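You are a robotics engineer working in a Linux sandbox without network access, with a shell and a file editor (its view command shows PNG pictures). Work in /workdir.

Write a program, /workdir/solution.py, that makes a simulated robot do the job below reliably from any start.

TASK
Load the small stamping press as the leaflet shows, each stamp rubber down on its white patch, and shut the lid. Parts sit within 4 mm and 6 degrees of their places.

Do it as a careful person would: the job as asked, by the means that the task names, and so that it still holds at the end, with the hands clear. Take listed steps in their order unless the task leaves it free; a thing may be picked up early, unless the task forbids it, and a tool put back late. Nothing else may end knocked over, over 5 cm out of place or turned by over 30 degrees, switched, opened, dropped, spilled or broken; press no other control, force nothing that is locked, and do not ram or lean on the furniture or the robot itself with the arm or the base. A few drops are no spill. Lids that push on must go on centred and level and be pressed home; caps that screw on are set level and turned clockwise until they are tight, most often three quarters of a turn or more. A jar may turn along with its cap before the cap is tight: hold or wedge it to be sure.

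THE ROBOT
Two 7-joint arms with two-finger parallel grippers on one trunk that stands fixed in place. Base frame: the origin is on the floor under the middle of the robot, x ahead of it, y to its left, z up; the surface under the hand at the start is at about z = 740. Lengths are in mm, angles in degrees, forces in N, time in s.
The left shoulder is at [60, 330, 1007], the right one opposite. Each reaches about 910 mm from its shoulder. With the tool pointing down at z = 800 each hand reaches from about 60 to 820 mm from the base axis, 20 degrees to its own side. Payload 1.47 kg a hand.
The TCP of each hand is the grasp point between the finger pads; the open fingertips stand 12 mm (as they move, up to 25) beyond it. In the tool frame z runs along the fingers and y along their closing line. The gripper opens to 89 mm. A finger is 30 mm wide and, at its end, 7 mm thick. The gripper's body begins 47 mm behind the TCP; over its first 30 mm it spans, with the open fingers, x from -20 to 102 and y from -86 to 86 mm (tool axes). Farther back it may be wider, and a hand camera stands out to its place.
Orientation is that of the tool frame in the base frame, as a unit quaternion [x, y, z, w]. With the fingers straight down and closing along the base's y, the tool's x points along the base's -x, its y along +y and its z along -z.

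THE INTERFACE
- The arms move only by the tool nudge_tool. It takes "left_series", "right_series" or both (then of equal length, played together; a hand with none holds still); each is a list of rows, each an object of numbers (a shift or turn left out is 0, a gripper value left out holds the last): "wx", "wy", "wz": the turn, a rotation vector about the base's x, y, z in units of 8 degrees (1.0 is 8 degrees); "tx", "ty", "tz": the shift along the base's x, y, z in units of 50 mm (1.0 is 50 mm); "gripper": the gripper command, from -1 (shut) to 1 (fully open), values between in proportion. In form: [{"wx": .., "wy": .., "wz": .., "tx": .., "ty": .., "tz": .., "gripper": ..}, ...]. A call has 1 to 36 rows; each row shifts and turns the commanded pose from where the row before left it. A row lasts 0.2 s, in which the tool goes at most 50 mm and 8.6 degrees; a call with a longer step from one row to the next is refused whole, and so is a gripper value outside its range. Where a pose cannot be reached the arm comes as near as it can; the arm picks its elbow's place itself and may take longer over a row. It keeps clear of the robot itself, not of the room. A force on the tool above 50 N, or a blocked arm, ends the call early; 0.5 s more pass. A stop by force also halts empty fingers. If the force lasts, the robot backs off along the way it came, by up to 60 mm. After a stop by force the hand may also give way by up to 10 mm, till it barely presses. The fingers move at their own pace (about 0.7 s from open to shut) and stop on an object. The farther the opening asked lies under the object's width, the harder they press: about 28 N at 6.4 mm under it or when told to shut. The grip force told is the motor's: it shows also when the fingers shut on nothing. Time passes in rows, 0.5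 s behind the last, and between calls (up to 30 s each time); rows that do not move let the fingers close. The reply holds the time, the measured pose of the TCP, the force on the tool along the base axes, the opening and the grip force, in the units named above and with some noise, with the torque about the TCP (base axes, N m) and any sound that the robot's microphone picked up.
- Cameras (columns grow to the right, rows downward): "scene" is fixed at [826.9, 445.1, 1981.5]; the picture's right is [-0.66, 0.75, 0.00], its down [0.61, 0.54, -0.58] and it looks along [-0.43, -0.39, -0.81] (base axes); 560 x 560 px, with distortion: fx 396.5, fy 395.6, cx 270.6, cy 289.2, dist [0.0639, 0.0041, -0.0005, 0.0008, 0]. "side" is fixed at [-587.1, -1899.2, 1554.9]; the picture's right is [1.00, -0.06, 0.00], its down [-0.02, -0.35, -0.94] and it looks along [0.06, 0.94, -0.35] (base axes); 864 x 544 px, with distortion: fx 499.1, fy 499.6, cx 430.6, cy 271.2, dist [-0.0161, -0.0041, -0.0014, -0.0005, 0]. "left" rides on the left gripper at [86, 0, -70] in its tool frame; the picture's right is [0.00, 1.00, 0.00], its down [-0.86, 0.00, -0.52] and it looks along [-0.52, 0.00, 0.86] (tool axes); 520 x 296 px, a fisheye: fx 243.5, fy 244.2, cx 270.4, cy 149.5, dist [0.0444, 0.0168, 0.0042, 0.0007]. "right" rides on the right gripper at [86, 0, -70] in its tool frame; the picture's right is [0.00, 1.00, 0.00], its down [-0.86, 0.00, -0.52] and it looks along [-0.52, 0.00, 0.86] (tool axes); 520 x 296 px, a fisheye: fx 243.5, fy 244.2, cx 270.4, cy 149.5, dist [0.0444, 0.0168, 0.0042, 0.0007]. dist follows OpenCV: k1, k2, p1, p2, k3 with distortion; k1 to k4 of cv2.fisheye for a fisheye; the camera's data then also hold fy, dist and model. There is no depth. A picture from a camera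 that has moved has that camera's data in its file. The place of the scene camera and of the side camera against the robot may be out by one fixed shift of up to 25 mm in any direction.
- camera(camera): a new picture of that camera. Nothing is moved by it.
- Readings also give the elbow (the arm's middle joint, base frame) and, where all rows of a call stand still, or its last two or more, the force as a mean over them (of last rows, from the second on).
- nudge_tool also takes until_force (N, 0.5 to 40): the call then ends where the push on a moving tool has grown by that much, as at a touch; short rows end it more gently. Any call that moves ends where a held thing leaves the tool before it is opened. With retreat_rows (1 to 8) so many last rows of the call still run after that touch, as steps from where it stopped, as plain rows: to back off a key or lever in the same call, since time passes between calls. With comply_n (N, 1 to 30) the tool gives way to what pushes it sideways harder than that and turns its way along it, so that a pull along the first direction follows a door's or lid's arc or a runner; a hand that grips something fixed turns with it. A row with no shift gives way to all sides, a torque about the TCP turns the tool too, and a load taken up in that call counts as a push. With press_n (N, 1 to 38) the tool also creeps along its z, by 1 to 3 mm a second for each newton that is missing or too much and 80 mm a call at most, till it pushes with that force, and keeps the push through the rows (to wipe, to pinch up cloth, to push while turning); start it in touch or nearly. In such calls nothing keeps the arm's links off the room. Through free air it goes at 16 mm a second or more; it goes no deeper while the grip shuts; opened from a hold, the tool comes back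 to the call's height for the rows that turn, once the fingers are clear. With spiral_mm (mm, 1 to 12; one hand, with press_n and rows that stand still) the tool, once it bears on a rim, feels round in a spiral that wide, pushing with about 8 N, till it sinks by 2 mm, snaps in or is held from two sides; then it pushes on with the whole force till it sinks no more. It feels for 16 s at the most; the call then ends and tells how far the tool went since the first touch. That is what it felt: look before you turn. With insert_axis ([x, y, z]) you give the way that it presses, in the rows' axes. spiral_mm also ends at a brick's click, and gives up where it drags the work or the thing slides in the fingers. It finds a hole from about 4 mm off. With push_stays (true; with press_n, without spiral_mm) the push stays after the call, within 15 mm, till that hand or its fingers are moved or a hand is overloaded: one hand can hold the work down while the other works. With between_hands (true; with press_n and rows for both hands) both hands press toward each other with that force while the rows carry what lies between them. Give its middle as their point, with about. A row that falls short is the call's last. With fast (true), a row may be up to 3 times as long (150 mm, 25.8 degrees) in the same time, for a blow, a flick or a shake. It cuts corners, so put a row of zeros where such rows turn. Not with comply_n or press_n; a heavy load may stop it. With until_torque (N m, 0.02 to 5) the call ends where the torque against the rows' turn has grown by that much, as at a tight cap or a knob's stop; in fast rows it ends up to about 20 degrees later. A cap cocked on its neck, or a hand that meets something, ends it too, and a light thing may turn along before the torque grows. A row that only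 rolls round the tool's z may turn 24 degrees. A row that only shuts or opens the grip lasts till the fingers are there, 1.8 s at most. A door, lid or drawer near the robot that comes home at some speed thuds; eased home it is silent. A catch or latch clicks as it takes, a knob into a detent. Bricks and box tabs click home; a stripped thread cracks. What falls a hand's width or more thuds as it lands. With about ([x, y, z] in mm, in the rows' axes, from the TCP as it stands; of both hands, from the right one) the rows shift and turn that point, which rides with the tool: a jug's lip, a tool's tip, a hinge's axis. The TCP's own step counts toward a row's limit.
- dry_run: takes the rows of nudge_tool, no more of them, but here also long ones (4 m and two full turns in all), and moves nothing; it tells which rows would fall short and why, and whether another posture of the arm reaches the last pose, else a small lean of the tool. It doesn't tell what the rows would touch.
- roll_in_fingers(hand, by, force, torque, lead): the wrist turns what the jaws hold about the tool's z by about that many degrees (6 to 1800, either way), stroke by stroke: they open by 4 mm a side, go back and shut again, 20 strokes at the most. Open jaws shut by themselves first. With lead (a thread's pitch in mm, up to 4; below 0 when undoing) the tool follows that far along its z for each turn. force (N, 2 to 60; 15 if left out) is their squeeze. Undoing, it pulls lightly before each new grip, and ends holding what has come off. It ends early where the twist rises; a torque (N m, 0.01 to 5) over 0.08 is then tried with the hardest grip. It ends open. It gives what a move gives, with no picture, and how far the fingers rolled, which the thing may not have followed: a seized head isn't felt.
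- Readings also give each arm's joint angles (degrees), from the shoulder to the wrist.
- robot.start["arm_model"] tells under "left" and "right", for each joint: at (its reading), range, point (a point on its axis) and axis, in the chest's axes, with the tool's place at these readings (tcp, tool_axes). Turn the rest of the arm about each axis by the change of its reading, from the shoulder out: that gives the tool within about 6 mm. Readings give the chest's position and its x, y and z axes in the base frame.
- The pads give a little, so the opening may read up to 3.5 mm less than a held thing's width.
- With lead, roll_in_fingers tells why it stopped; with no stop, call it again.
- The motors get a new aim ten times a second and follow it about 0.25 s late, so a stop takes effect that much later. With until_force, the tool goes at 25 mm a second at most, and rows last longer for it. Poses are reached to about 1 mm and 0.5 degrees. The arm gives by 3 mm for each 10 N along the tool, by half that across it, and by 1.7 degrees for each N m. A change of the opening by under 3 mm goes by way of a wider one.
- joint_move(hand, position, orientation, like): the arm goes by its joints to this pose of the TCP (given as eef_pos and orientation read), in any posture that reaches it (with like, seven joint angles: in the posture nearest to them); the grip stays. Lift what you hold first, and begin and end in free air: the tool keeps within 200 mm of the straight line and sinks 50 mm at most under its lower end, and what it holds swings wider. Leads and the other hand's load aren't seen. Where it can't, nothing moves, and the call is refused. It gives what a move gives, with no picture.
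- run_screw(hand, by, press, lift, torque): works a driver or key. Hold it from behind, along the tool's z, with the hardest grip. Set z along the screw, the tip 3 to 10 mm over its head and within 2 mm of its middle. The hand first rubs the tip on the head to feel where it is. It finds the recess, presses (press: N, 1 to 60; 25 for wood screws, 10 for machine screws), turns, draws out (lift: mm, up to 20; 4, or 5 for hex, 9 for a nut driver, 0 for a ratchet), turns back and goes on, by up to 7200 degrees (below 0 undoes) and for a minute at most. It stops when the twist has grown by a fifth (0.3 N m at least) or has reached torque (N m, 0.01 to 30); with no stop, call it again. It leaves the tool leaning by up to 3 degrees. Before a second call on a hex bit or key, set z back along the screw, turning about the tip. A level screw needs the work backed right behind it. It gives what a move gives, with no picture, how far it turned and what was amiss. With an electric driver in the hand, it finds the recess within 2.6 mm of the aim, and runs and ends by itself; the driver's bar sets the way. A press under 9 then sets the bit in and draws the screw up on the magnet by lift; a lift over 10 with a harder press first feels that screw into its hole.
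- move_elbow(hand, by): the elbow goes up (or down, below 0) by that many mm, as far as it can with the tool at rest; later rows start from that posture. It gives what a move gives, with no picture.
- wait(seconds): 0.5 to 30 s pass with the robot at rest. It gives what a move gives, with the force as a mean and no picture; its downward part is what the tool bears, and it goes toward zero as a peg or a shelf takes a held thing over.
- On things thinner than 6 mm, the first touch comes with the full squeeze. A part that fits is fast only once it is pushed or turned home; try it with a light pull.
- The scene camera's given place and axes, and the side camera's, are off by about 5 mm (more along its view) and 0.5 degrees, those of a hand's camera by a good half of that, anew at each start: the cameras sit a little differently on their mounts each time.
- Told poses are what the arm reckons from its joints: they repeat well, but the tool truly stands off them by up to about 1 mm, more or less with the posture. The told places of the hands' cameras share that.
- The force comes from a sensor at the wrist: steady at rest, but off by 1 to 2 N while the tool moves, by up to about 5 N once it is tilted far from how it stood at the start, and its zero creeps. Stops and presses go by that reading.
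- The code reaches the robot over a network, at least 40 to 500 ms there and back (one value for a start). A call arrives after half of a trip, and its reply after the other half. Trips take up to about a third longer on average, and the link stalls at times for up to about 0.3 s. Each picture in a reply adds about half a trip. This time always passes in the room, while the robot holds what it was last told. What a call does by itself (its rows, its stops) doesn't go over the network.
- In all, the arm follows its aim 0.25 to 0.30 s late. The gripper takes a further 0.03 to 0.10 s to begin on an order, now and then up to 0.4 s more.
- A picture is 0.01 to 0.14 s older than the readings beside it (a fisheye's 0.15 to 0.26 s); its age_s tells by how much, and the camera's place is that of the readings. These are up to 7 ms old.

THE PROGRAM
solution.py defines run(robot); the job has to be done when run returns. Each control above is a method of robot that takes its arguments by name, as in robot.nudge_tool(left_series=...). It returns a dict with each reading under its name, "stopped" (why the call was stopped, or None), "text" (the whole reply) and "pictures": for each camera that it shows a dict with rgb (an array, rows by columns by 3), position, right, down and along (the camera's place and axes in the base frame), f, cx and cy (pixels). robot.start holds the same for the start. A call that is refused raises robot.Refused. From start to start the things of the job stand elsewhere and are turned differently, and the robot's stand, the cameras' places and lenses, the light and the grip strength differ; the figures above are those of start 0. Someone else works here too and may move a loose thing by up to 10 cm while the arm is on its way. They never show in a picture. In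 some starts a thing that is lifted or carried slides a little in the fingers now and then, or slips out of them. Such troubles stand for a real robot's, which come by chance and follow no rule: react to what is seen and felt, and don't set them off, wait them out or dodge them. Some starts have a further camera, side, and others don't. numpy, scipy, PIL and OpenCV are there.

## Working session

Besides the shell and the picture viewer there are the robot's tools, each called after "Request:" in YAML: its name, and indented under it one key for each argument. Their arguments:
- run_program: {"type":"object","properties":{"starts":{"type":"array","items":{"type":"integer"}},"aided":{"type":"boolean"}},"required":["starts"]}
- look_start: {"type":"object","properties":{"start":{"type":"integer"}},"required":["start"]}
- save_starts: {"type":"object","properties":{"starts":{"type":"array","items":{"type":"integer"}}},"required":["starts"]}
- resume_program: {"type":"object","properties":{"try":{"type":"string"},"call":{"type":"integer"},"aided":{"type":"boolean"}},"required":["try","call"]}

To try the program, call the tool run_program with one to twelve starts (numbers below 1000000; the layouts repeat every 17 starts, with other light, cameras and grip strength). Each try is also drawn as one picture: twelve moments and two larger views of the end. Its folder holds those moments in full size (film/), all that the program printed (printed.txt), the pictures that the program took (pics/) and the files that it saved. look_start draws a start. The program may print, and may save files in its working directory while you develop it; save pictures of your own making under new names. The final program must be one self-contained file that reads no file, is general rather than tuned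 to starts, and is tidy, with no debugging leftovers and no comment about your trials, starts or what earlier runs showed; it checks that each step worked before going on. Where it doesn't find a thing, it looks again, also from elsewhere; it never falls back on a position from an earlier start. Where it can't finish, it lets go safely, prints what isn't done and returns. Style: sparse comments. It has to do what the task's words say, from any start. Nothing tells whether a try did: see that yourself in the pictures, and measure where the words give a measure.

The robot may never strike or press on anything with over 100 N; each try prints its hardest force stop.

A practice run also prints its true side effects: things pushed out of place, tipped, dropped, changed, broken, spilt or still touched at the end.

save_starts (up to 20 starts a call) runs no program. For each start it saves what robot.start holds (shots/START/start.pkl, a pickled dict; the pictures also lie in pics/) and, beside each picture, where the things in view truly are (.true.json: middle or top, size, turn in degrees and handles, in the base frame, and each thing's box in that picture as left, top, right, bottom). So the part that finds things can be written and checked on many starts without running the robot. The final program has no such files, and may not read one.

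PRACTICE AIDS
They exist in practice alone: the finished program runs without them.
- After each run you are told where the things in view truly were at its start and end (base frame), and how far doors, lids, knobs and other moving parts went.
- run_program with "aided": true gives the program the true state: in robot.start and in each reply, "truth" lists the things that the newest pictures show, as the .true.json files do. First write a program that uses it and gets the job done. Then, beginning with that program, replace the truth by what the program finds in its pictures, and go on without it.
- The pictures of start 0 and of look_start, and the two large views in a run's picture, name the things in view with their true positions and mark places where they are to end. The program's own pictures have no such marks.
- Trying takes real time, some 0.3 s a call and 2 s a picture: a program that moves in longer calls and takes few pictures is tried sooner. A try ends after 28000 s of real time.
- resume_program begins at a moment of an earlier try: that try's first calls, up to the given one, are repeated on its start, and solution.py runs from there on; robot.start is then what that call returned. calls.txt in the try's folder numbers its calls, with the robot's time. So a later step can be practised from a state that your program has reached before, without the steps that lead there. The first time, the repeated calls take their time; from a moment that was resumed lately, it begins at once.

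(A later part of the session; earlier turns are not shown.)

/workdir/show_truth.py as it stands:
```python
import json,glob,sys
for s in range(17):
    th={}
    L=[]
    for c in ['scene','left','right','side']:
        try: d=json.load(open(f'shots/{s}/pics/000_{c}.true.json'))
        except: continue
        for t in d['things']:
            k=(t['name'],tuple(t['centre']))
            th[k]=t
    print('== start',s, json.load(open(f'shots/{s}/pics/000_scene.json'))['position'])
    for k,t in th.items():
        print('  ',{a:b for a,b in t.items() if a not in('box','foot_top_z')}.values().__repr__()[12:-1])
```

View /workdir/v/scene0.png

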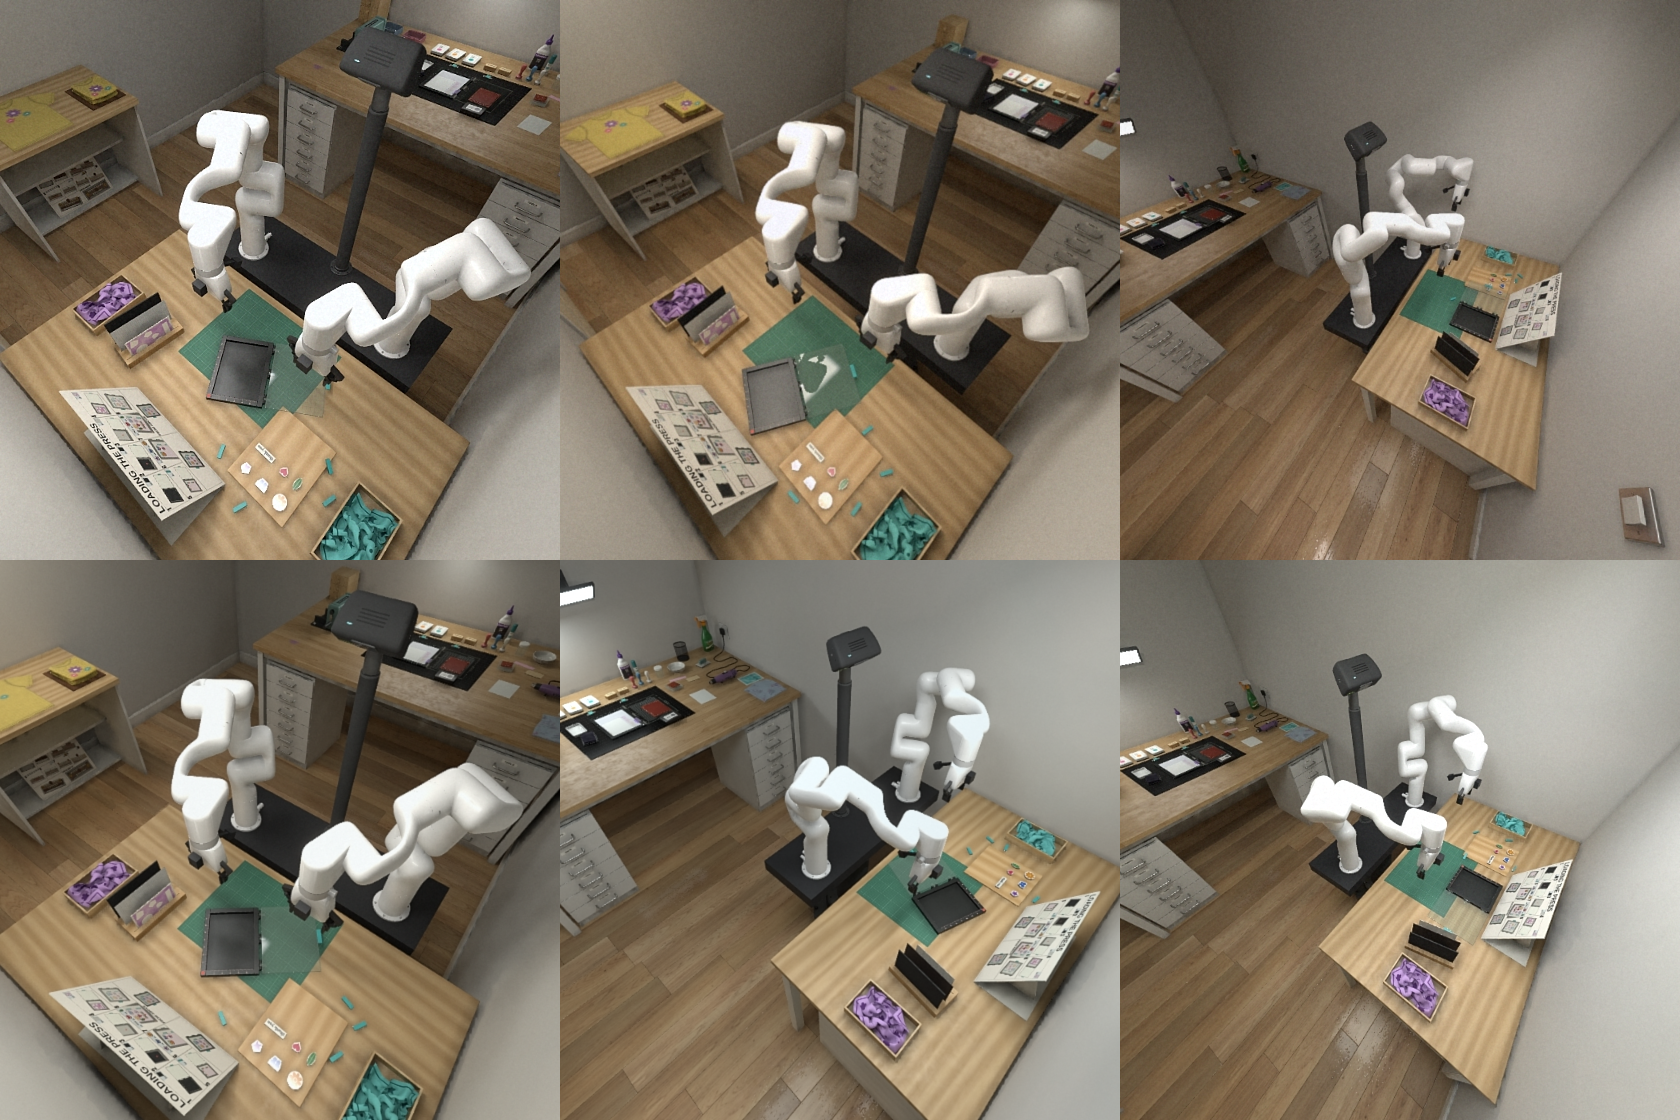

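```bash
cd /workdir; python3 show_truth.py | tail -n +171 | grep -v "rubber stamp" ; python3 -c "
import cv2,numpy as np
for c in ['left','right']:
    ims=[cv2.imread(f'shots/{s}/pics/000_{c}.png') for s in range(17)]
    ims.append(ims[0]*0)
    cv2.imwrite(f'v/{c}.png',np.vstack([np.hstack(ims[k*3:k*3+3]) for k in range(6)]))
"
```

```text
   ['small stamping press', [406.0, 0.0, 749.0], [189.0, 230.0, 18.0], 79.0, 0]
   ['teal magnet', [446.0, 206.0, 744.0], [40.0, 12.0, 8.0], -30.0, 0]
   ['teal magnet', [755.0, 360.0, 744.0], [40.0, 12.0, 8.0], -135.0, 0]
   ['teal magnet', [460.0, 282.0, 744.0], [40.0, 12.0, 8.0], -84.0, 0]
   ['teal magnet', [384.0, 310.0, 744.0], [40.0, 12.0, 8.0], 97.0, 0]
   ['lilac card panel', [579.0, -231.0, 803.0], [114.0, 162.0, 1.0], -114.0, 90]
   ['magnetic grid sheet', [562.0, -268.0, 820.0], [148.0, 196.0, 2.0], -114.0, 90]
   ['thick foam pad', [546.0, -304.0, 820.0], [148.0, 196.0, 4.0], 66.0, 90]
   ['sheet holder', [562.0, -268.0, 756.0], [116.0, 216.0, 32.0], -114.0, 0]
   ['small press lid', [441.0, 187.0, 760.0], [[459.0, 283.0, 763.0]], 'turns', [-0.98, 0.19, 0.0], [423.0, 91.0, 759.0], 178.0, [0.0, 178.0]]
== start 11 [778.1, 197.5, 2089.5]
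   ['small stamping press', [587.0, -175.0, 749.0], [189.0, 230.0, 18.0], 165.0, 0]
   ['teal magnet', [493.0, 320.0, 752.0], [40.0, 12.0, 8.0], 131.0, 0]
   ['teal magnet', [452.0, 63.0, 744.0], [40.0, 12.0, 8.0], 148.0, 0]
   ['teal magnet', [643.0, 127.0, 748.0], [40.0, 12.0, 8.0], 57.0, 12]
   ['teal magnet', [766.0, 303.0, 744.0], [40.0, 12.0, 8.0], -90.0, 0]
   ['lilac card panel', [616.0, -370.0, 803.0], [114.0, 162.0, 1.0], -98.0, 90]
   ['magnetic grid sheet', [610.0, -410.0, 820.0], [148.0, 196.0, 2.0], -98.0, 90]
   ['thick foam pad', [605.0, -449.0, 820.0], [148.0, 196.0, 4.0], 82.0, 90]
   ['small press lid', [404.0, -126.0, 760.0], [[309.0, -100.0, 763.0]], 'turns', [-0.26, -0.97, 0.0], [497.0, -151.0, 759.0], 178.0, [0.0, 178.0]]
   ['sheet holder', [610.0, -410.0, 756.0], [116.0, 216.0, 32.0], -98.0, 0]
== start 12 [817.2, -666.8, 1962.0]
   ['small stamping press', [604.0, -25.0, 749.0], [189.0, 230.0, 18.0], 148.0, 0]
   ['teal magnet', [685.0, 167.0, 744.0], [40.0, 12.0, 8.0], -113.0, 0]
   ['teal magnet', [825.0, 398.0, 744.0], [40.0, 12.0, 8.0], 10.0, 0]
   ['teal magnet', [524.0, 368.0, 749.0], [40.0, 12.0, 8.0], -140.0, 16]
   ['teal magnet', [395.0, 282.0, 744.0], [40.0, 12.0, 8.0], -170.0, 0]
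   ['lilac card panel', [666.0, -291.0, 803.0], [114.0, 162.0, 1.0], -81.0, 90]
   ['magnetic grid sheet', [672.0, -330.0, 820.0], [148.0, 196.0, 2.0], -81.0, 90]
   ['thick foam pad', [679.0, -370.0, 820.0], [148.0, 196.0, 4.0], 99.0, 90]
   ['stamp board', [660.0, 300.0, 744.0], [210.0, 250.0, 8.0], -90.0, 0]
   ['small press lid', [443.0, 76.0, 760.0], [[360.0, 128.0, 763.0]], 'turns', [-0.53, -0.85, 0.0], [525.0, 25.0, 759.0], 178.0, [0.0, 178.0]]
== start 13 [664.8, -211.8, 2147.3]
   ['small stamping press', [589.0, -37.0, 749.0], [189.0, 230.0, 18.0], 122.0, 0]
   ['teal magnet', [706.0, 423.0, 746.0], [40.0, 12.0, 8.0], -171.0, 90]
   ['teal magnet', [385.0, 241.0, 744.0], [40.0, 12.0, 8.0], -19.0, 0]
   ['teal magnet', [475.0, 304.0, 744.0], [40.0, 12.0, 8.0], -86.0, 0]
   ['teal magnet', [606.0, 445.0, 744.0], [40.0, 12.0, 8.0], 50.0, 0]
   ['lilac card panel', [646.0, -294.0, 803.0], [114.0, 162.0, 1.0], -102.0, 90]
   ['magnetic grid sheet', [637.0, -333.0, 820.0], [148.0, 196.0, 2.0], -102.0, 90]
   ['thick foam pad', [628.0, -372.0, 820.0], [148.0, 196.0, 4.0], 78.0, 90]
   ['small press lid', [488.0, 124.0, 760.0], [[437.0, 207.0, 763.0]], 'turns', [-0.85, -0.53, 0.0], [540.0, 42.0, 759.0], 178.0, [0.0, 178.0]]
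   ['sheet holder', [637.0, -333.0, 756.0], [116.0, 216.0, 32.0], -102.0, 0]
== start 14 [830.8, -1074.4, 2105.8]
   ['small stamping press', [517.0, -57.0, 749.0], [189.0, 230.0, 18.0], 106.0, 0]
   ['teal magnet', [432.0, 222.0, 744.0], [40.0, 12.0, 8.0], 161.0, 0]
   ['teal magnet', [757.0, 315.0, 744.0], [40.0, 12.0, 8.0], -126.0, 0]
   ['teal magnet', [552.0, 287.0, 752.0], [40.0, 12.0, 8.0], -168.0, 0]
   ['teal magnet', [489.0, 284.0, 752.0], [40.0, 12.0, 8.0], 50.0, 0]
   ['lilac card panel', [578.0, -277.0, 803.0], [114.0, 162.0, 1.0], -90.0, 90]
   ['magnetic grid sheet', [578.0, -317.0, 820.0], [148.0, 196.0, 2.0], -90.0, 90]
   ['thick foam pad', [578.0, -357.0, 820.0], [148.0, 196.0, 4.0], 90.0, 90]
   ['small press lid', [464.0, 125.0, 760.0], [[436.0, 219.0, 763.0]], 'turns', [-0.96, -0.28, 0.0], [491.0, 32.0, 759.0], 178.0, [0.0, 178.0]]
   ['stamp board', [610.0, 300.0, 744.0], [210.0, 250.0, 8.0], -90.0, 0]
== start 15 [461.8, -1122.8, 1948.1]
   ['small stamping press', [562.0, -157.0, 749.0], [189.0, 230.0, 18.0], 82.0, 0]
   ['teal magnet', [801.0, 213.0, 744.0], [40.0, 12.0, 8.0], -4.0, 0]
   ['teal magnet', [538.0, 250.0, 752.0], [40.0, 12.0, 8.0], -36.0, 0]
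   ['teal magnet', [698.0, 320.0, 749.0], [40.0, 12.0, 8.0], -60.0, 13]
   ['teal magnet', [467.0, 241.0, 746.0], [40.0, 12.0, 8.0], -100.0, 90]
   ['lilac card panel', [596.0, -393.0, 803.0], [114.0, 162.0, 1.0], -81.0, 90]
   ['magnetic grid sheet', [602.0, -433.0, 820.0], [148.0, 196.0, 2.0], -81.0, 90]
   ['thick foam pad', [608.0, -472.0, 820.0], [148.0, 196.0, 4.0], 99.0, 90]
   ['stamp board', [610.0, 200.0, 744.0], [210.0, 250.0, 8.0], -90.0, 0]
   ['teal napkin', [617.0, 462.0, 762.0], [[526.0, 526.0, 783.0], [540.0, 397.0, 744.0], [704.0, 407.0, 752.0], [674.0, 523.0, 744.0]], 799.0, [[526.0, 526.0, 783.0], [540.0, 397.0, 744.0], [699.0, 404.0, 744.0], [674.0, 523.0, 744.0]], 0.29]
== start 16 [766.8, -902.1, 2289.2]
   ['small stamping press', [448.0, -65.0, 749.0], [189.0, 230.0, 18.0], 74.0, 0]
   ['teal magnet', [594.0, 246.0, 752.0], [40.0, 12.0, 8.0], -94.0, 0]
   ['teal magnet', [645.0, -36.0, 744.0], [40.0, 12.0, 8.0], -112.0, 0]
   ['teal magnet', [539.0, 395.0, 744.0], [40.0, 12.0, 8.0], -12.0, 0]
   ['teal magnet', [637.0, 137.0, 749.0], [40.0, 12.0, 8.0], -156.0, 22]
   ['lilac card panel', [620.0, -346.0, 803.0], [114.0, 162.0, 1.0], -95.0, 90]
   ['magnetic grid sheet', [617.0, -386.0, 820.0], [148.0, 196.0, 2.0], -95.0, 90]
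   ['thick foam pad', [613.0, -426.0, 820.0], [148.0, 196.0, 4.0], 85.0, 90]
   ['small press lid', [499.0, 117.0, 760.0], [[526.0, 212.0, 763.0]], 'turns', [-0.96, 0.27, 0.0], [473.0, 24.0, 759.0], 178.0, [0.0, 178.0]]
   ['stamp board', [610.0, 250.0, 744.0], [210.0, 250.0, 8.0], -90.0, 0]
```

View /workdir/v/right.png

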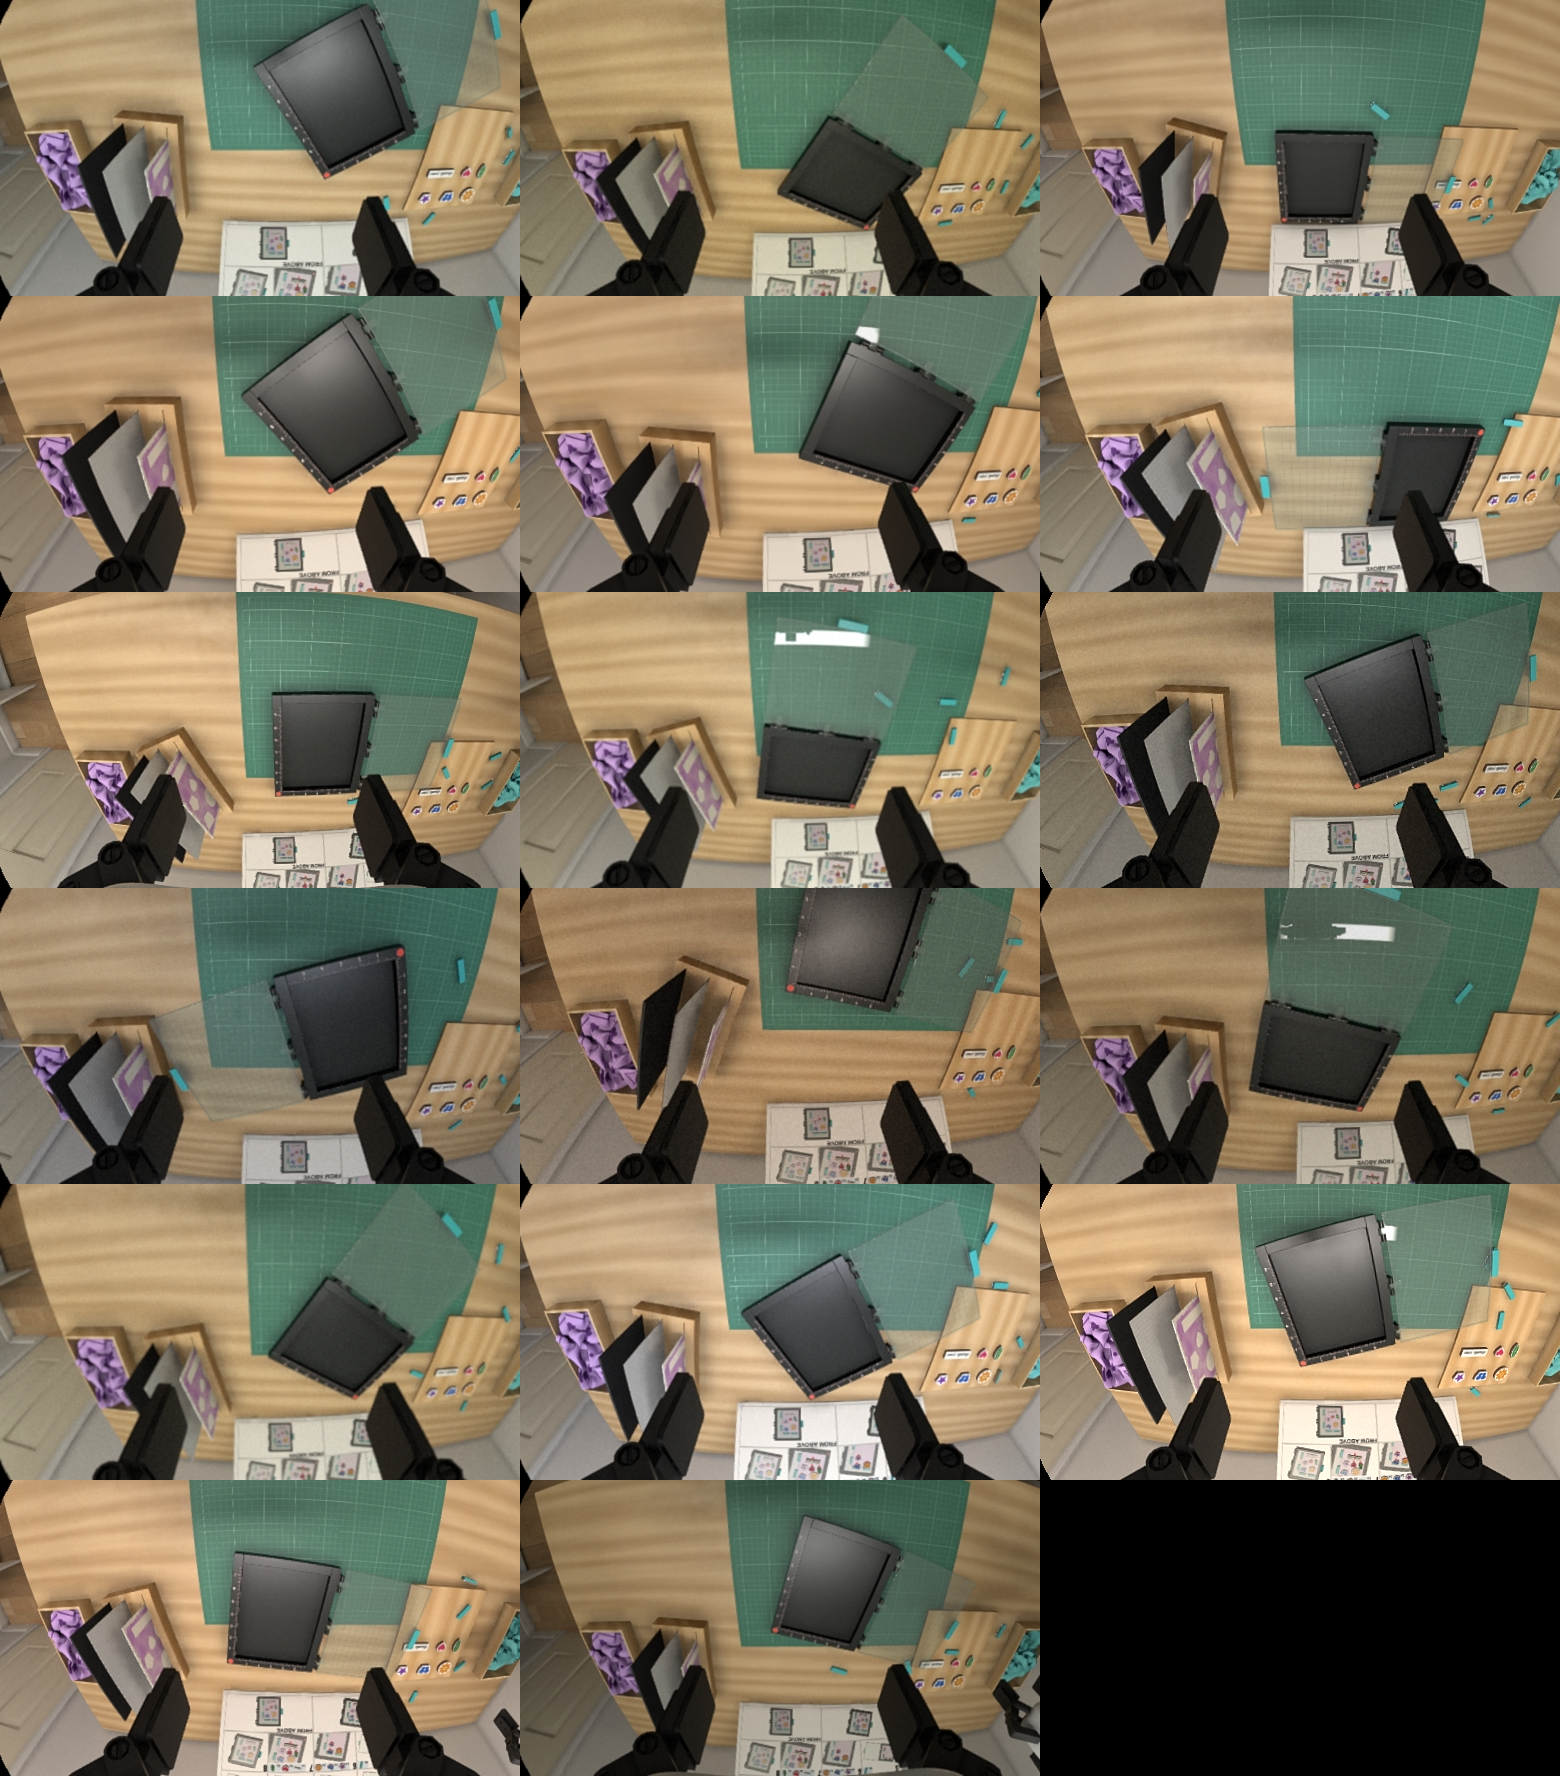

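View /workdir/v/left.png

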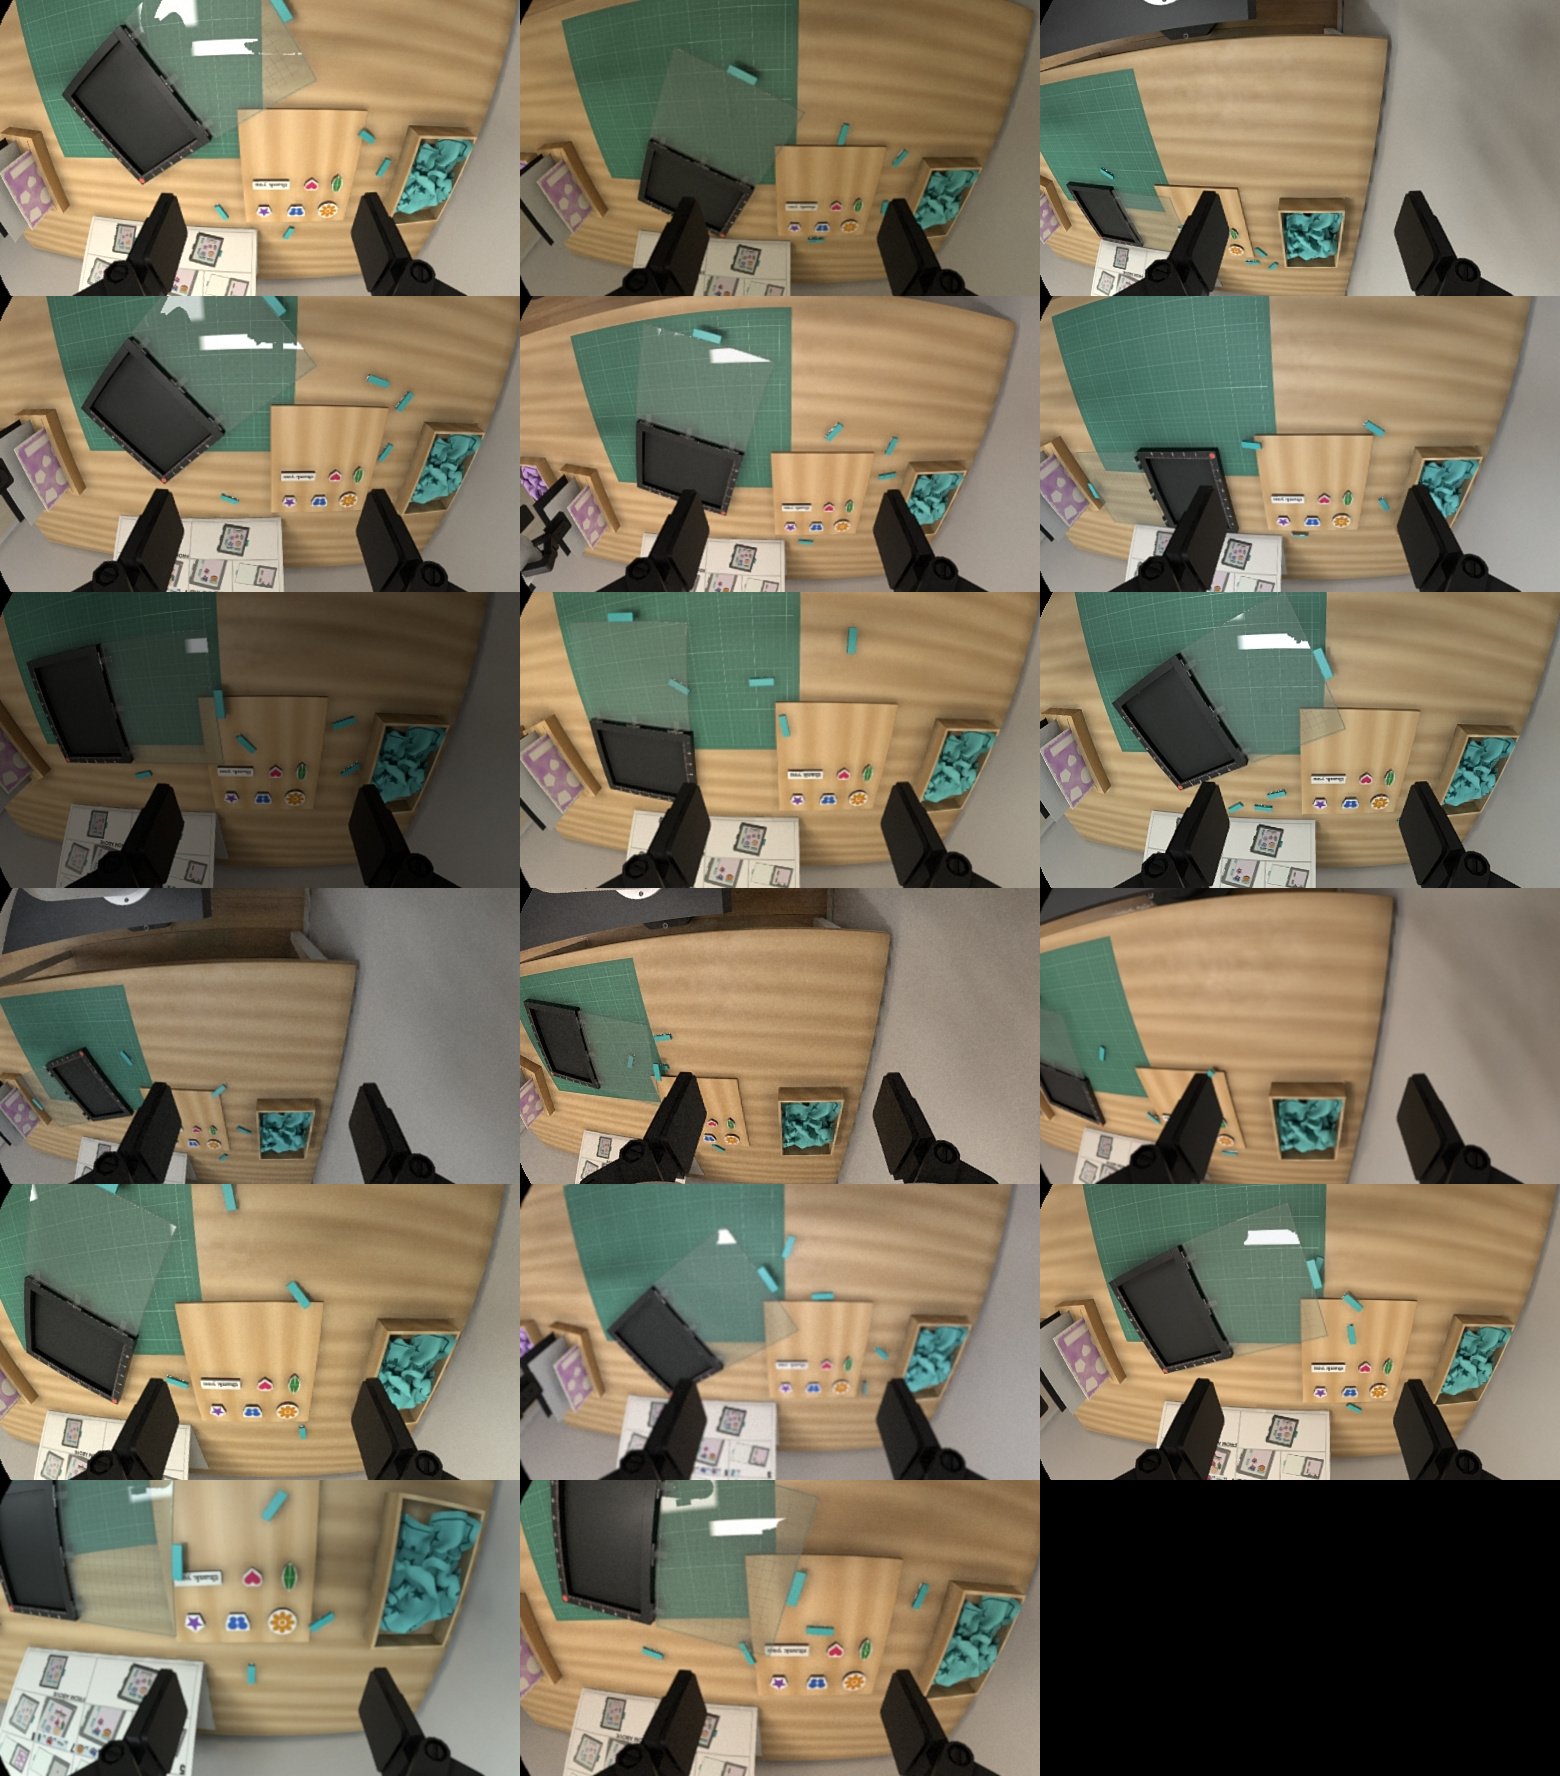

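```bash
cd /workdir; mkdir -p dev; cat > dev/base.py <<'E'
import numpy as np, cv2
from scipy.spatial.transform import Rotation as Rot

def unit(v):
    v=np.asarray(v,float); return v/np.linalg.norm(v)
def rot(axis,deg):
    return Rot.from_rotvec(unit(axis)*np.radians(deg)).as_matrix()
DOWN=np.diag([-1.,1,-1])
X,Y,Z=np.eye(3)
CAM_P=np.array([86.,0,-70])
CAM_R=np.array([[0,1,0],[-0.8556,0,-0.5176],[-0.5176,0,0.8556]]).T

class Cam:
    def __init__(s,p):
        s.rgb=p.get('rgb'); s.p=np.array(p['position'],float)
        s.R=np.array([p['right'],p['down'],p['along']],float)
        s.K=np.array([[p['f'],0,p['cx']],[0,p.get('fy',p['f']),p['cy']],[0,0,1.]])
        s.d=np.array(p['dist'],float); s.fish=p['model']=='fisheye'
    def project(s,P):
        P=np.asarray(P,float); q=(P-s.p)@s.R.T
        if s.fish:
            r=np.hypot(q[...,0],q[...,1])+1e-9; t=np.arctan2(r,q[...,2]); t2=t*t
            k=t*(1+t2*(s.d[0]+t2*(s.d[1]+t2*(s.d[2]+t2*s.d[3]))))/r
            x,y=q[...,0]*k,q[...,1]*k
        else:
            x,y=q[...,0]/q[...,2],q[...,1]/q[...,2]; r2=x*x+y*y; d=s.d
            k=1+r2*(d[0]+r2*(d[1]+r2*d[4]))
            x,y=x*k+2*d[2]*x*y+d[3]*(r2+2*x*x),y*k+d[2]*(r2+2*y*y)+2*d[3]*x*y
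        return np.stack([x*s.K[0,0]+s.K[0,2],y*s.K[1,1]+s.K[1,2]],-1)
    def rays(s,uv):
        uv=np.asarray(uv,float); sh=uv.shape[:-1]; u=uv.reshape(-1,1,2)
        n=(cv2.fisheye.undistortPoints(u,s.K,s.d) if s.fish else cv2.undistortPoints(u,s.K,s.d)).reshape(-1,2)
        v=np.c_[n,np.ones(len(n))]@s.R
        return (v/np.linalg.norm(v,axis=1,keepdims=True)).reshape(sh+(3,))
    def hit(s,uv,z):
        v=s.rays(uv); return s.p+v*((z-s.p[2])/v[...,2])[...,None]
    def plane(s,o,u,v,w,h,res):
        a,b=np.meshgrid((np.arange(int(w/res))+.5)*res,(np.arange(int(h/res))+.5)*res)
        m=s.project(np.asarray(o,float)+a[...,None]*np.asarray(u,float)+b[...,None]*np.asarray(v,float)).astype(np.float32)
        return cv2.remap(s.rgb,m[...,0],m[...,1],cv2.INTER_CUBIC)

class Bot:
    def __init__(s,robot):
        s.robot=robot; s.r=dict(robot.start)
    def take(s,r):
        s.r.update(r); return r
    def pose(s,h):
        return np.array(s.r[h+'_eef_pos'],float),Rot.from_quat(s.r[h+'_orientation']).as_matrix()
    def rows(s,p0,R0,p1,R1,step=45,turn=8,grip=None):
        w=Rot.from_matrix(R1@R0.T).as_rotvec(degrees=True); d=np.asarray(p1,float)-p0
        n=int(max(1,np.ceil(np.linalg.norm(d)/step),np.ceil(np.linalg.norm(w)/turn)))
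        row=dict(zip(('tx','ty','tz','wx','wy','wz'),map(float,np.r_[d/50/n,w/8/n])))
        if grip is not None: row['gripper']=grip
        return [dict(row) for _ in range(n)]
    def play(s,h,rows,**kw):
        for i in range(0,len(rows),36):
            r=s.take(s.robot.nudge_tool(**{h+'_series':rows[i:i+36]},**kw))
            if r['stopped']: break
        return r
    def move(s,h,p,R=None,step=45,turn=8,grip=None,**kw):
        p0,R0=s.pose(h)
        r=s.play(h,s.rows(p0,R0,p,R0 if R is None else R,step,turn,grip),**kw)
        return r
    def look(s,h):
        r=s.take(s.robot.camera(camera=h)); return Cam(r['pictures'][h])
def tool_for_camera(c,R):
    return np.asarray(c,float)-R@CAM_P
E
cat > dev/e1.py <<'E'
def run(robot):
    b=Bot(robot)
    b.move('left',[400,450,1030])
    for c,tilt in [([600,0,1050],30),([680,0,980],30),([720,-80,930],30),([720,80,930],30),([760,-80,1000],30),([760,80,1000],30)]:
        R=rot(Y,-tilt)@DOWN
        c=np.array(c,float); c[0]-=40
        r=b.move('right',tool_for_camera(c,R),R)
        print(r['text']); print(list(r.keys()), list(r['pictures']))
        b.take(robot.wait(seconds=0.5))
        cam=b.look('right')
        if r['stopped']: break
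        break
E
python3 - <<'E'
import sys; sys.path.insert(0,'dev')
from base import *
import pickle
d=pickle.load(open('shots/0/start.pkl','rb'))
sc=Cam(d['pictures']['scene']); sd=Cam(d['pictures']['side']); rt=Cam(d['pictures']['right'])
print(rt.hit(np.array([[222,222],[410,220]]),745))
print(sc.hit(np.array([[150,390],[225,487]]),745))
for z in (900,950,1000): print(sc.hit(np.array([[60,390],[163,518]]),z))
E
```

```text
[[ 761.72177811 -207.37311286  745.        ]
 [ 775.0190844   230.90316983  745.        ]]
[[ 722.68516664 -165.54144311  745.        ]
 [ 759.91410454  215.50623197  745.        ]]
[[ 897.56223728 -276.52573968  900.        ]
 [ 907.56641049  181.10532588  900.        ]]
[[ 894.29537471 -243.16347709  950.        ]
 [ 903.83703414  193.31035011  950.        ]]
[[ 891.02851215 -209.80121451 1000.        ]
 [ 900.10765779  205.51537434 1000.        ]]
```

```bash
cd /workdir; cat > dev/e1.py <<'E'
def run(robot):
    b=Bot(robot)
    b.move('left',[400,450,1030])
    n=unit([-0.9,0,0.42]); up=unit([0.42,0,0.9]); o=np.array([770,10,740.])
    R=rot(Y,-34)@DOWN
    for y,v,d in [(0,170,300),(-120,260,170),(0,260,170),(120,260,170),(120,170,170),(0,170,170),(-120,170,170),(-120,90,170),(0,90,170),(120,90,170)]:
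        c=o+Y*y+up*v+n*d
        r=b.move('right',tool_for_camera(c,R),R)
        print(r['text']); print(list(r.keys()), list(r['pictures']))
        cam=b.look('right')
        if r['stopped']: break
E
cat dev/base.py dev/e1.py > solution.py
```

```text
(no output)
```

Request:
run_program:
  starts: [0]
  aided: true

```text
start 0: the program ran to its end; ended at 20 s after 21 calls; force stops 0; side effects: none; picture: runs/002_start0/film.png
truly, at the start (base frame, mm): small stamping press middle [484.0, 15.0, 749.0], turned 122.0 degrees; daisy rubber stamp middle [695.0, 362.0, 752.0], turned 90.0 degrees; butterfly rubber stamp middle [695.0, 298.0, 752.0], turned 90.0 degrees; star rubber stamp middle [697.0, 234.0, 752.0], turned 90.0 degrees; leaf rubber stamp middle [628.0, 370.0, 752.0], turned 90.0 degrees; heart rubber stamp middle [628.0, 322.0, 752.0], turned 90.0 degrees; greeting rubber stamp middle [628.0, 248.0, 752.0], turned 90.0 degrees; teal magnet middle [599.0, 461.0, 744.0], turned -16.0 degrees; teal magnet middle [710.0, 146.0, 744.0], turned -157.0 degrees; teal magnet middle [531.0, 409.0, 751.0], turned 55.0 degrees; teal magnet middle [775.0, 287.0, 744.0], turned -21.0 degrees; lilac card panel middle [618.0, -277.0, 803.0], turned -98.0 degrees; magnetic grid sheet middle [613.0, -316.0, 820.0], turned -98.0 degrees; thick foam pad middle [608.0, -356.0, 820.0], turned 82.0 degrees; small press lid middle [384.0, 176.0, 760.0], turned to 178.0 degrees (shut 0.0, open 178.0); stamp board middle [610.0, 300.0, 744.0], turned -90.0 degrees
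truly, at the end (base frame, mm): small stamping press middle [484.0, 15.0, 749.0], turned 122.0 degrees; daisy rubber stamp middle [695.0, 362.0, 752.0], turned 90.0 degrees; butterfly rubber stamp middle [695.0, 298.0, 752.0], turned 90.0 degrees; star rubber stamp middle [697.0, 234.0, 752.0], turned 90.0 degrees; leaf rubber stamp middle [628.0, 370.0, 752.0], turned 90.0 degrees; heart rubber stamp middle [628.0, 322.0, 752.0], turned 90.0 degrees; greeting rubber stamp middle [628.0, 248.0, 752.0], turned 90.0 degrees; teal magnet middle [599.0, 461.0, 744.0], turned -16.0 degrees; teal magnet middle [710.0, 146.0, 744.0], turned -157.0 degrees; teal magnet middle [531.0, 409.0, 751.0], turned 55.0 degrees; teal magnet middle [775.0, 287.0, 744.0], turned -21.0 degrees; lilac card panel middle [618.0, -277.0, 803.0], turned -98.0 degrees; magnetic grid sheet middle [613.0, -316.0, 820.0], turned -98.0 degrees; thick foam pad middle [608.0, -356.0, 820.0], turned 82.0 degrees; press leaflet middle [853.0, 5.0, 873.0], turned -91.0 degrees; stamp board middle [610.0, 300.0, 744.0], turned -90.0 degrees
truly, parts that move: small press lid turns from 0 (shut) to 178 (open) degrees: 178 at the start, 178 to 178 on the way, 178 at the end
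on: [0.001, 1.0, 0.0, 0.0]
left_ft_force: [0.0, -0.1, -0.1]
left_torque: [0.01, 0.0, 0.0]
left_opening: 88.8
left_gripper_force: 0.1
left_joint angles: [50.8, -44.3, -51.4, 126.9, -33.2, 85.3, -168.1]
left_elbow: [-23.0, 496.1, 1239.8]
right_eef_pos: [764.9, 8.8, 883.9]
right_orientation: [0.001, 0.957, 0.0, 0.291]
right_ft_force: [-1.5, 0.7, -2.7]
right_torque: [-0.1, -0.41, -0.07]
right_opening: 88.8
right_gripper_force: 0.1
right_joint angles: [27.4, 50.0, 1.4, 68.3, -29.3, 34.7, -131.5]
right_elbow: [289.2, -210.0, 1155.2]
right joints allow a turn about the tool's z of: [350.0, -50.0]
chest position: [-0.0, -0.1, 1006.8]
chest axes: [[1.0, 0.0, 0.0], [0.0, 1.0, 0.0], [0.0, 0.0, 1.0]]
['stopped', 'text', 't', 'left_eef_pos', 'left_orientation', 'left_ft_force', 'left_torque', 'left_opening', 'left_gripper_force', 'left_joint angles', 'left_elbow', 'right_eef_pos', 'right_orientation', 'right_ft_force', 'right_torque', 'right_opening', 'right_gripper_force', 'right_joint angles', 'right_elbow', "right joints allow a turn about the tool's z of", 'chest position', 'chest axes', 'truth', 'pictures'] []
t: 19.5
left_eef_pos: [399.2, 450.3, 1029.7]
left_orientation: [0.0, 1.0, 0.0, 0.0]
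left_ft_force: [-0.1, 0.1, -0.2]
left_torque: [0.0, -0.01, 0.0]
left_opening: 88.8
left_gripper_force: 0.1
left_joint angles: [50.8, -44.3, -51.4, 126.9, -33.2, 85.4, -168.1]
left_elbow: [-22.7, 496.0, 1239.1]
right_eef_pos: [763.1, 108.2, 882.9]
right_orientation: [0.0, 0.956, 0.002, 0.292]
right_ft_force: [-1.4, 0.7, -2.4]
right_torque: [-0.08, -0.38, -0.06]
right_opening: 88.8
right_gripper_force: 0.0
right_joint angles: [38.9, 74.0, -11.1, 26.0, -11.9, 53.4, -136.7]
right_elbow: [296.9, -152.2, 1037.7]
right hand out of reach, approached as far as the arm can: row 3 (row 3: the arm is stretched; short by 22.0 mm and 0.0 degrees)
right joints allow a turn about the tool's z of: [320.0, -40.0]
chest position: [-0.0, -0.1, 1006.8]
chest axes: [[1.0, 0.0001, 0.0], [-0.0001, 1.0, 0.0], [0.0, 0.0, 1.0]]
['stopped', 'text', 't', 'left_eef_pos', 'left_orientation', 'left_ft_force', 'left_torque', 'left_opening', 'left_gripper_force', 'left_joint angles', 'left_elbow', 'right_eef_pos', 'right_orientation', 'right_ft_force', 'right_torque', 'right_opening', 'right_gripper_force', 'right_joint angles', 'right_elbow', 'right hand out of reach, approached as far as the arm can', "right joints allow a turn about the tool's z of", 'chest position', 'chest axes', 'truth', 'pictures'] []
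```

```bash
cd /workdir; ls runs/002_start0 runs/002_start0/pics; cat runs/002_start0/calls.txt | head -30; cat > dev/ut.py <<'E'
import sys,json,glob,os,cv2,numpy as np
sys.path.insert(0,'/workdir/dev')
from base import Cam
def load(f):
    d=json.load(open(f[:-4]+'.json')); d['rgb']=cv2.imread(f)[...,::-1].copy(); return Cam(d)
def save(f,im,s=1):
    if s!=1: im=cv2.resize(im,None,fx=s,fy=s,interpolation=cv2.INTER_CUBIC)
    cv2.imwrite(f,im[...,::-1] if im.ndim==3 else im)
def grid(ims,n):
    ims=list(ims)
    H=max(i.shape[0] for i in ims); W=max(i.shape[1] for i in ims)
    ims=[cv2.copyMakeBorder(i if i.ndim==3 else np.dstack([i]*3),0,H-i.shape[0],0,W-i.shape[1],cv2.BORDER_CONSTANT) for i in ims]
    while len(ims)%n: ims.append(ims[0]*0)
    return np.vstack([np.hstack(ims[i:i+n]) for i in range(0,len(ims),n)])
E
python3 - <<'E'
import sys; sys.path.insert(0,'dev')
from ut import *
fs=sorted(glob.glob('runs/002_start0/pics/*right.png'))
print(fs)
save('v/a.png',grid([load(f).rgb[::-1,::-1] for f in fs[-10:]],3))
E
```

```text
runs/002_start0:
calls.txt
film
film.png
pics
printed.txt
solution.py

runs/002_start0/pics:
000_left.json
000_left.png
000_right.json
000_right.png
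000_scene.json
000_scene.png
000_side.json
000_side.png
003_right.json
003_right.png
006_right.json
006_right.png
008_right.json
008_right.png
010_right.json
010_right.png
012_right.json
012_right.png
015_right.json
015_right.png
017_right.json
017_right.png
019_right.json
019_right.png
022_right.json
022_right.png
024_right.json
024_right.png
1 1.6 s nudge_tool
2 4.3 s nudge_tool
3 4.4 s camera
4 6.9 s nudge_tool
5 7.0 s camera
6 8.2 s nudge_tool
7 8.3 s camera
8 10.0 s nudge_tool
9 10.1 s camera
10 11.1 s nudge_tool
11 11.2 s camera
12 12.7 s nudge_tool
13 12.8 s camera
14 14.2 s nudge_tool
15 14.4 s camera
16 15.5 s nudge_tool
17 15.6 s camera
18 17.7 s nudge_tool
19 17.8 s camera
20 19.5 s nudge_tool
21 19.6 s camera
['runs/002_start0/pics/000_right.png', 'runs/002_start0/pics/003_right.png', 'runs/002_start0/pics/006_right.png', 'runs/002_start0/pics/008_right.png', 'runs/002_start0/pics/010_right.png', 'runs/002_start0/pics/012_right.png', 'runs/002_start0/pics/015_right.png', 'runs/002_start0/pics/017_right.png', 'runs/002_start0/pics/019_right.png', 'runs/002_start0/pics/022_right.png', 'runs/002_start0/pics/024_right.png']
```

View /workdir/v/a.png

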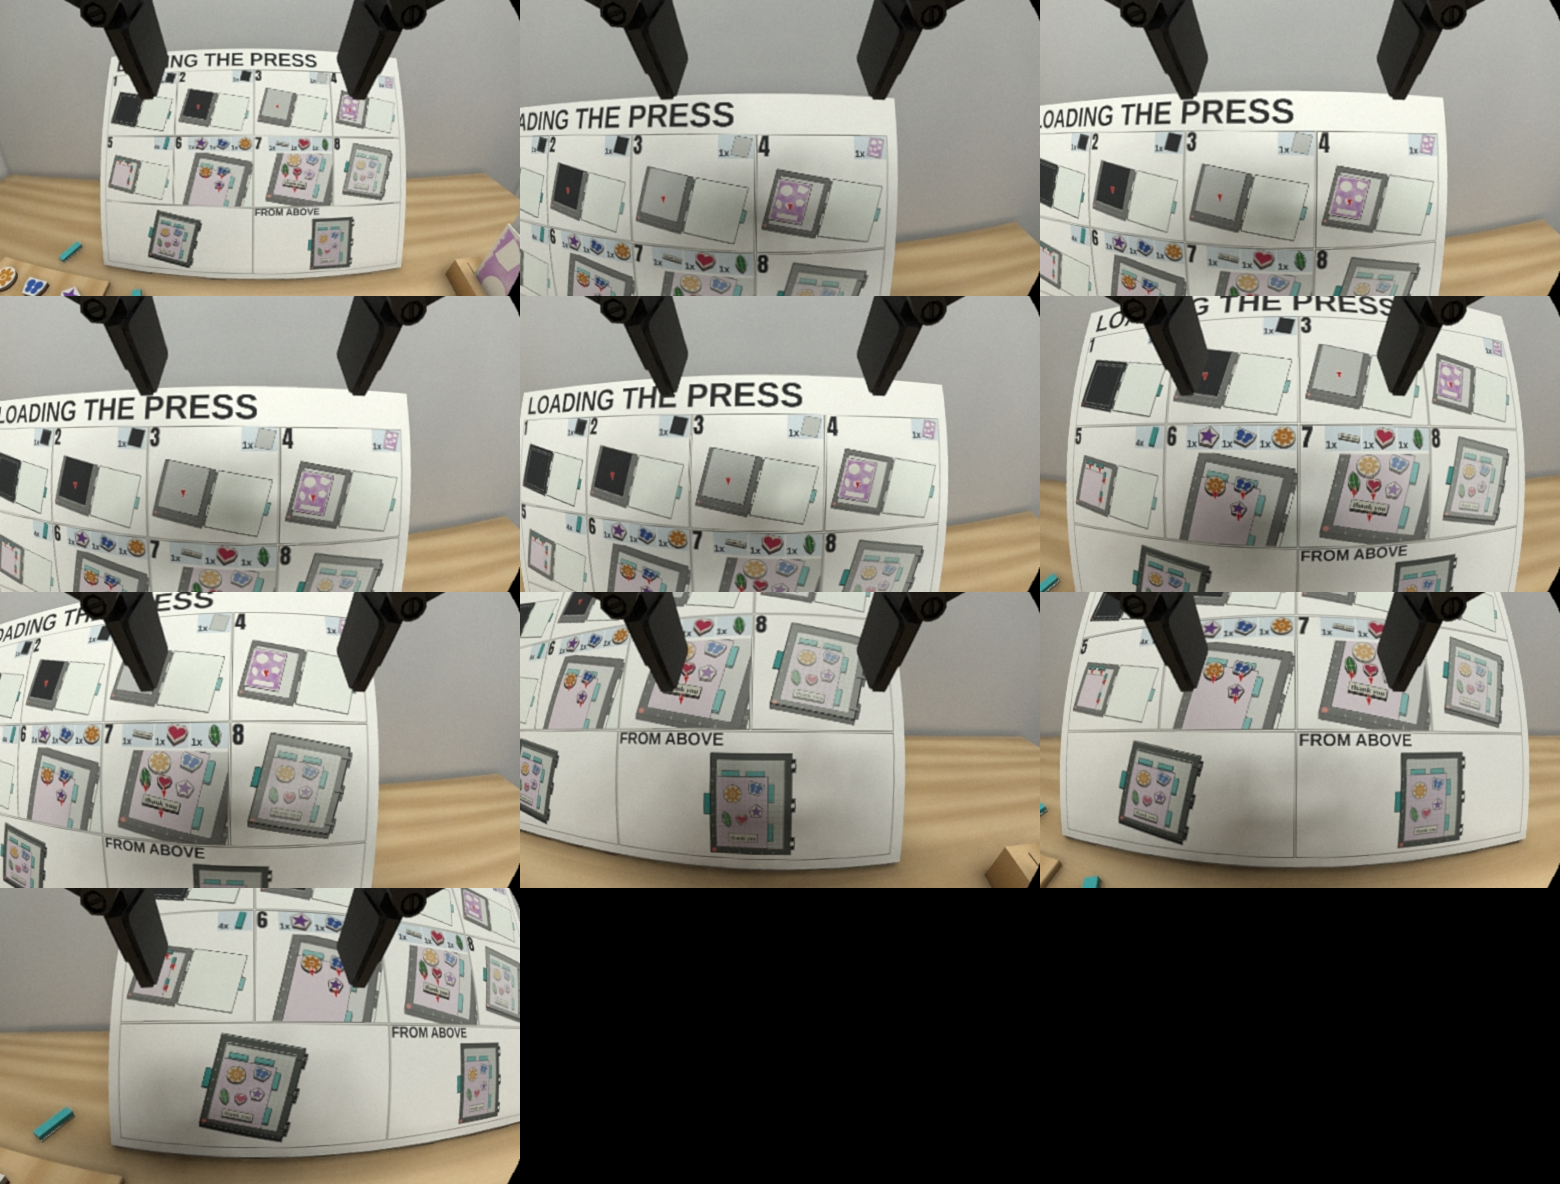

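```bash
cd /workdir; cat > dev/e1.py <<'E'
def run(robot):
    b=Bot(robot)
    o=np.array([853,5,873.])
    print(robot.start['truth'])
    b.move('left',[400,450,1030])
    n=unit([-0.9,0,0.42]); up=unit([0.42,0,0.9])
    R=rot(Y,-34)@DOWN
    r=b.move('right',tool_for_camera(o+n*250,R),R); b.look('right')
    print([t for t in b.r['truth'] if 'leaflet' in t['name']] if isinstance(b.r['truth'],list) else b.r['truth'])
E
cat dev/base.py dev/e1.py > solution.py
```

```text
(no output)
```

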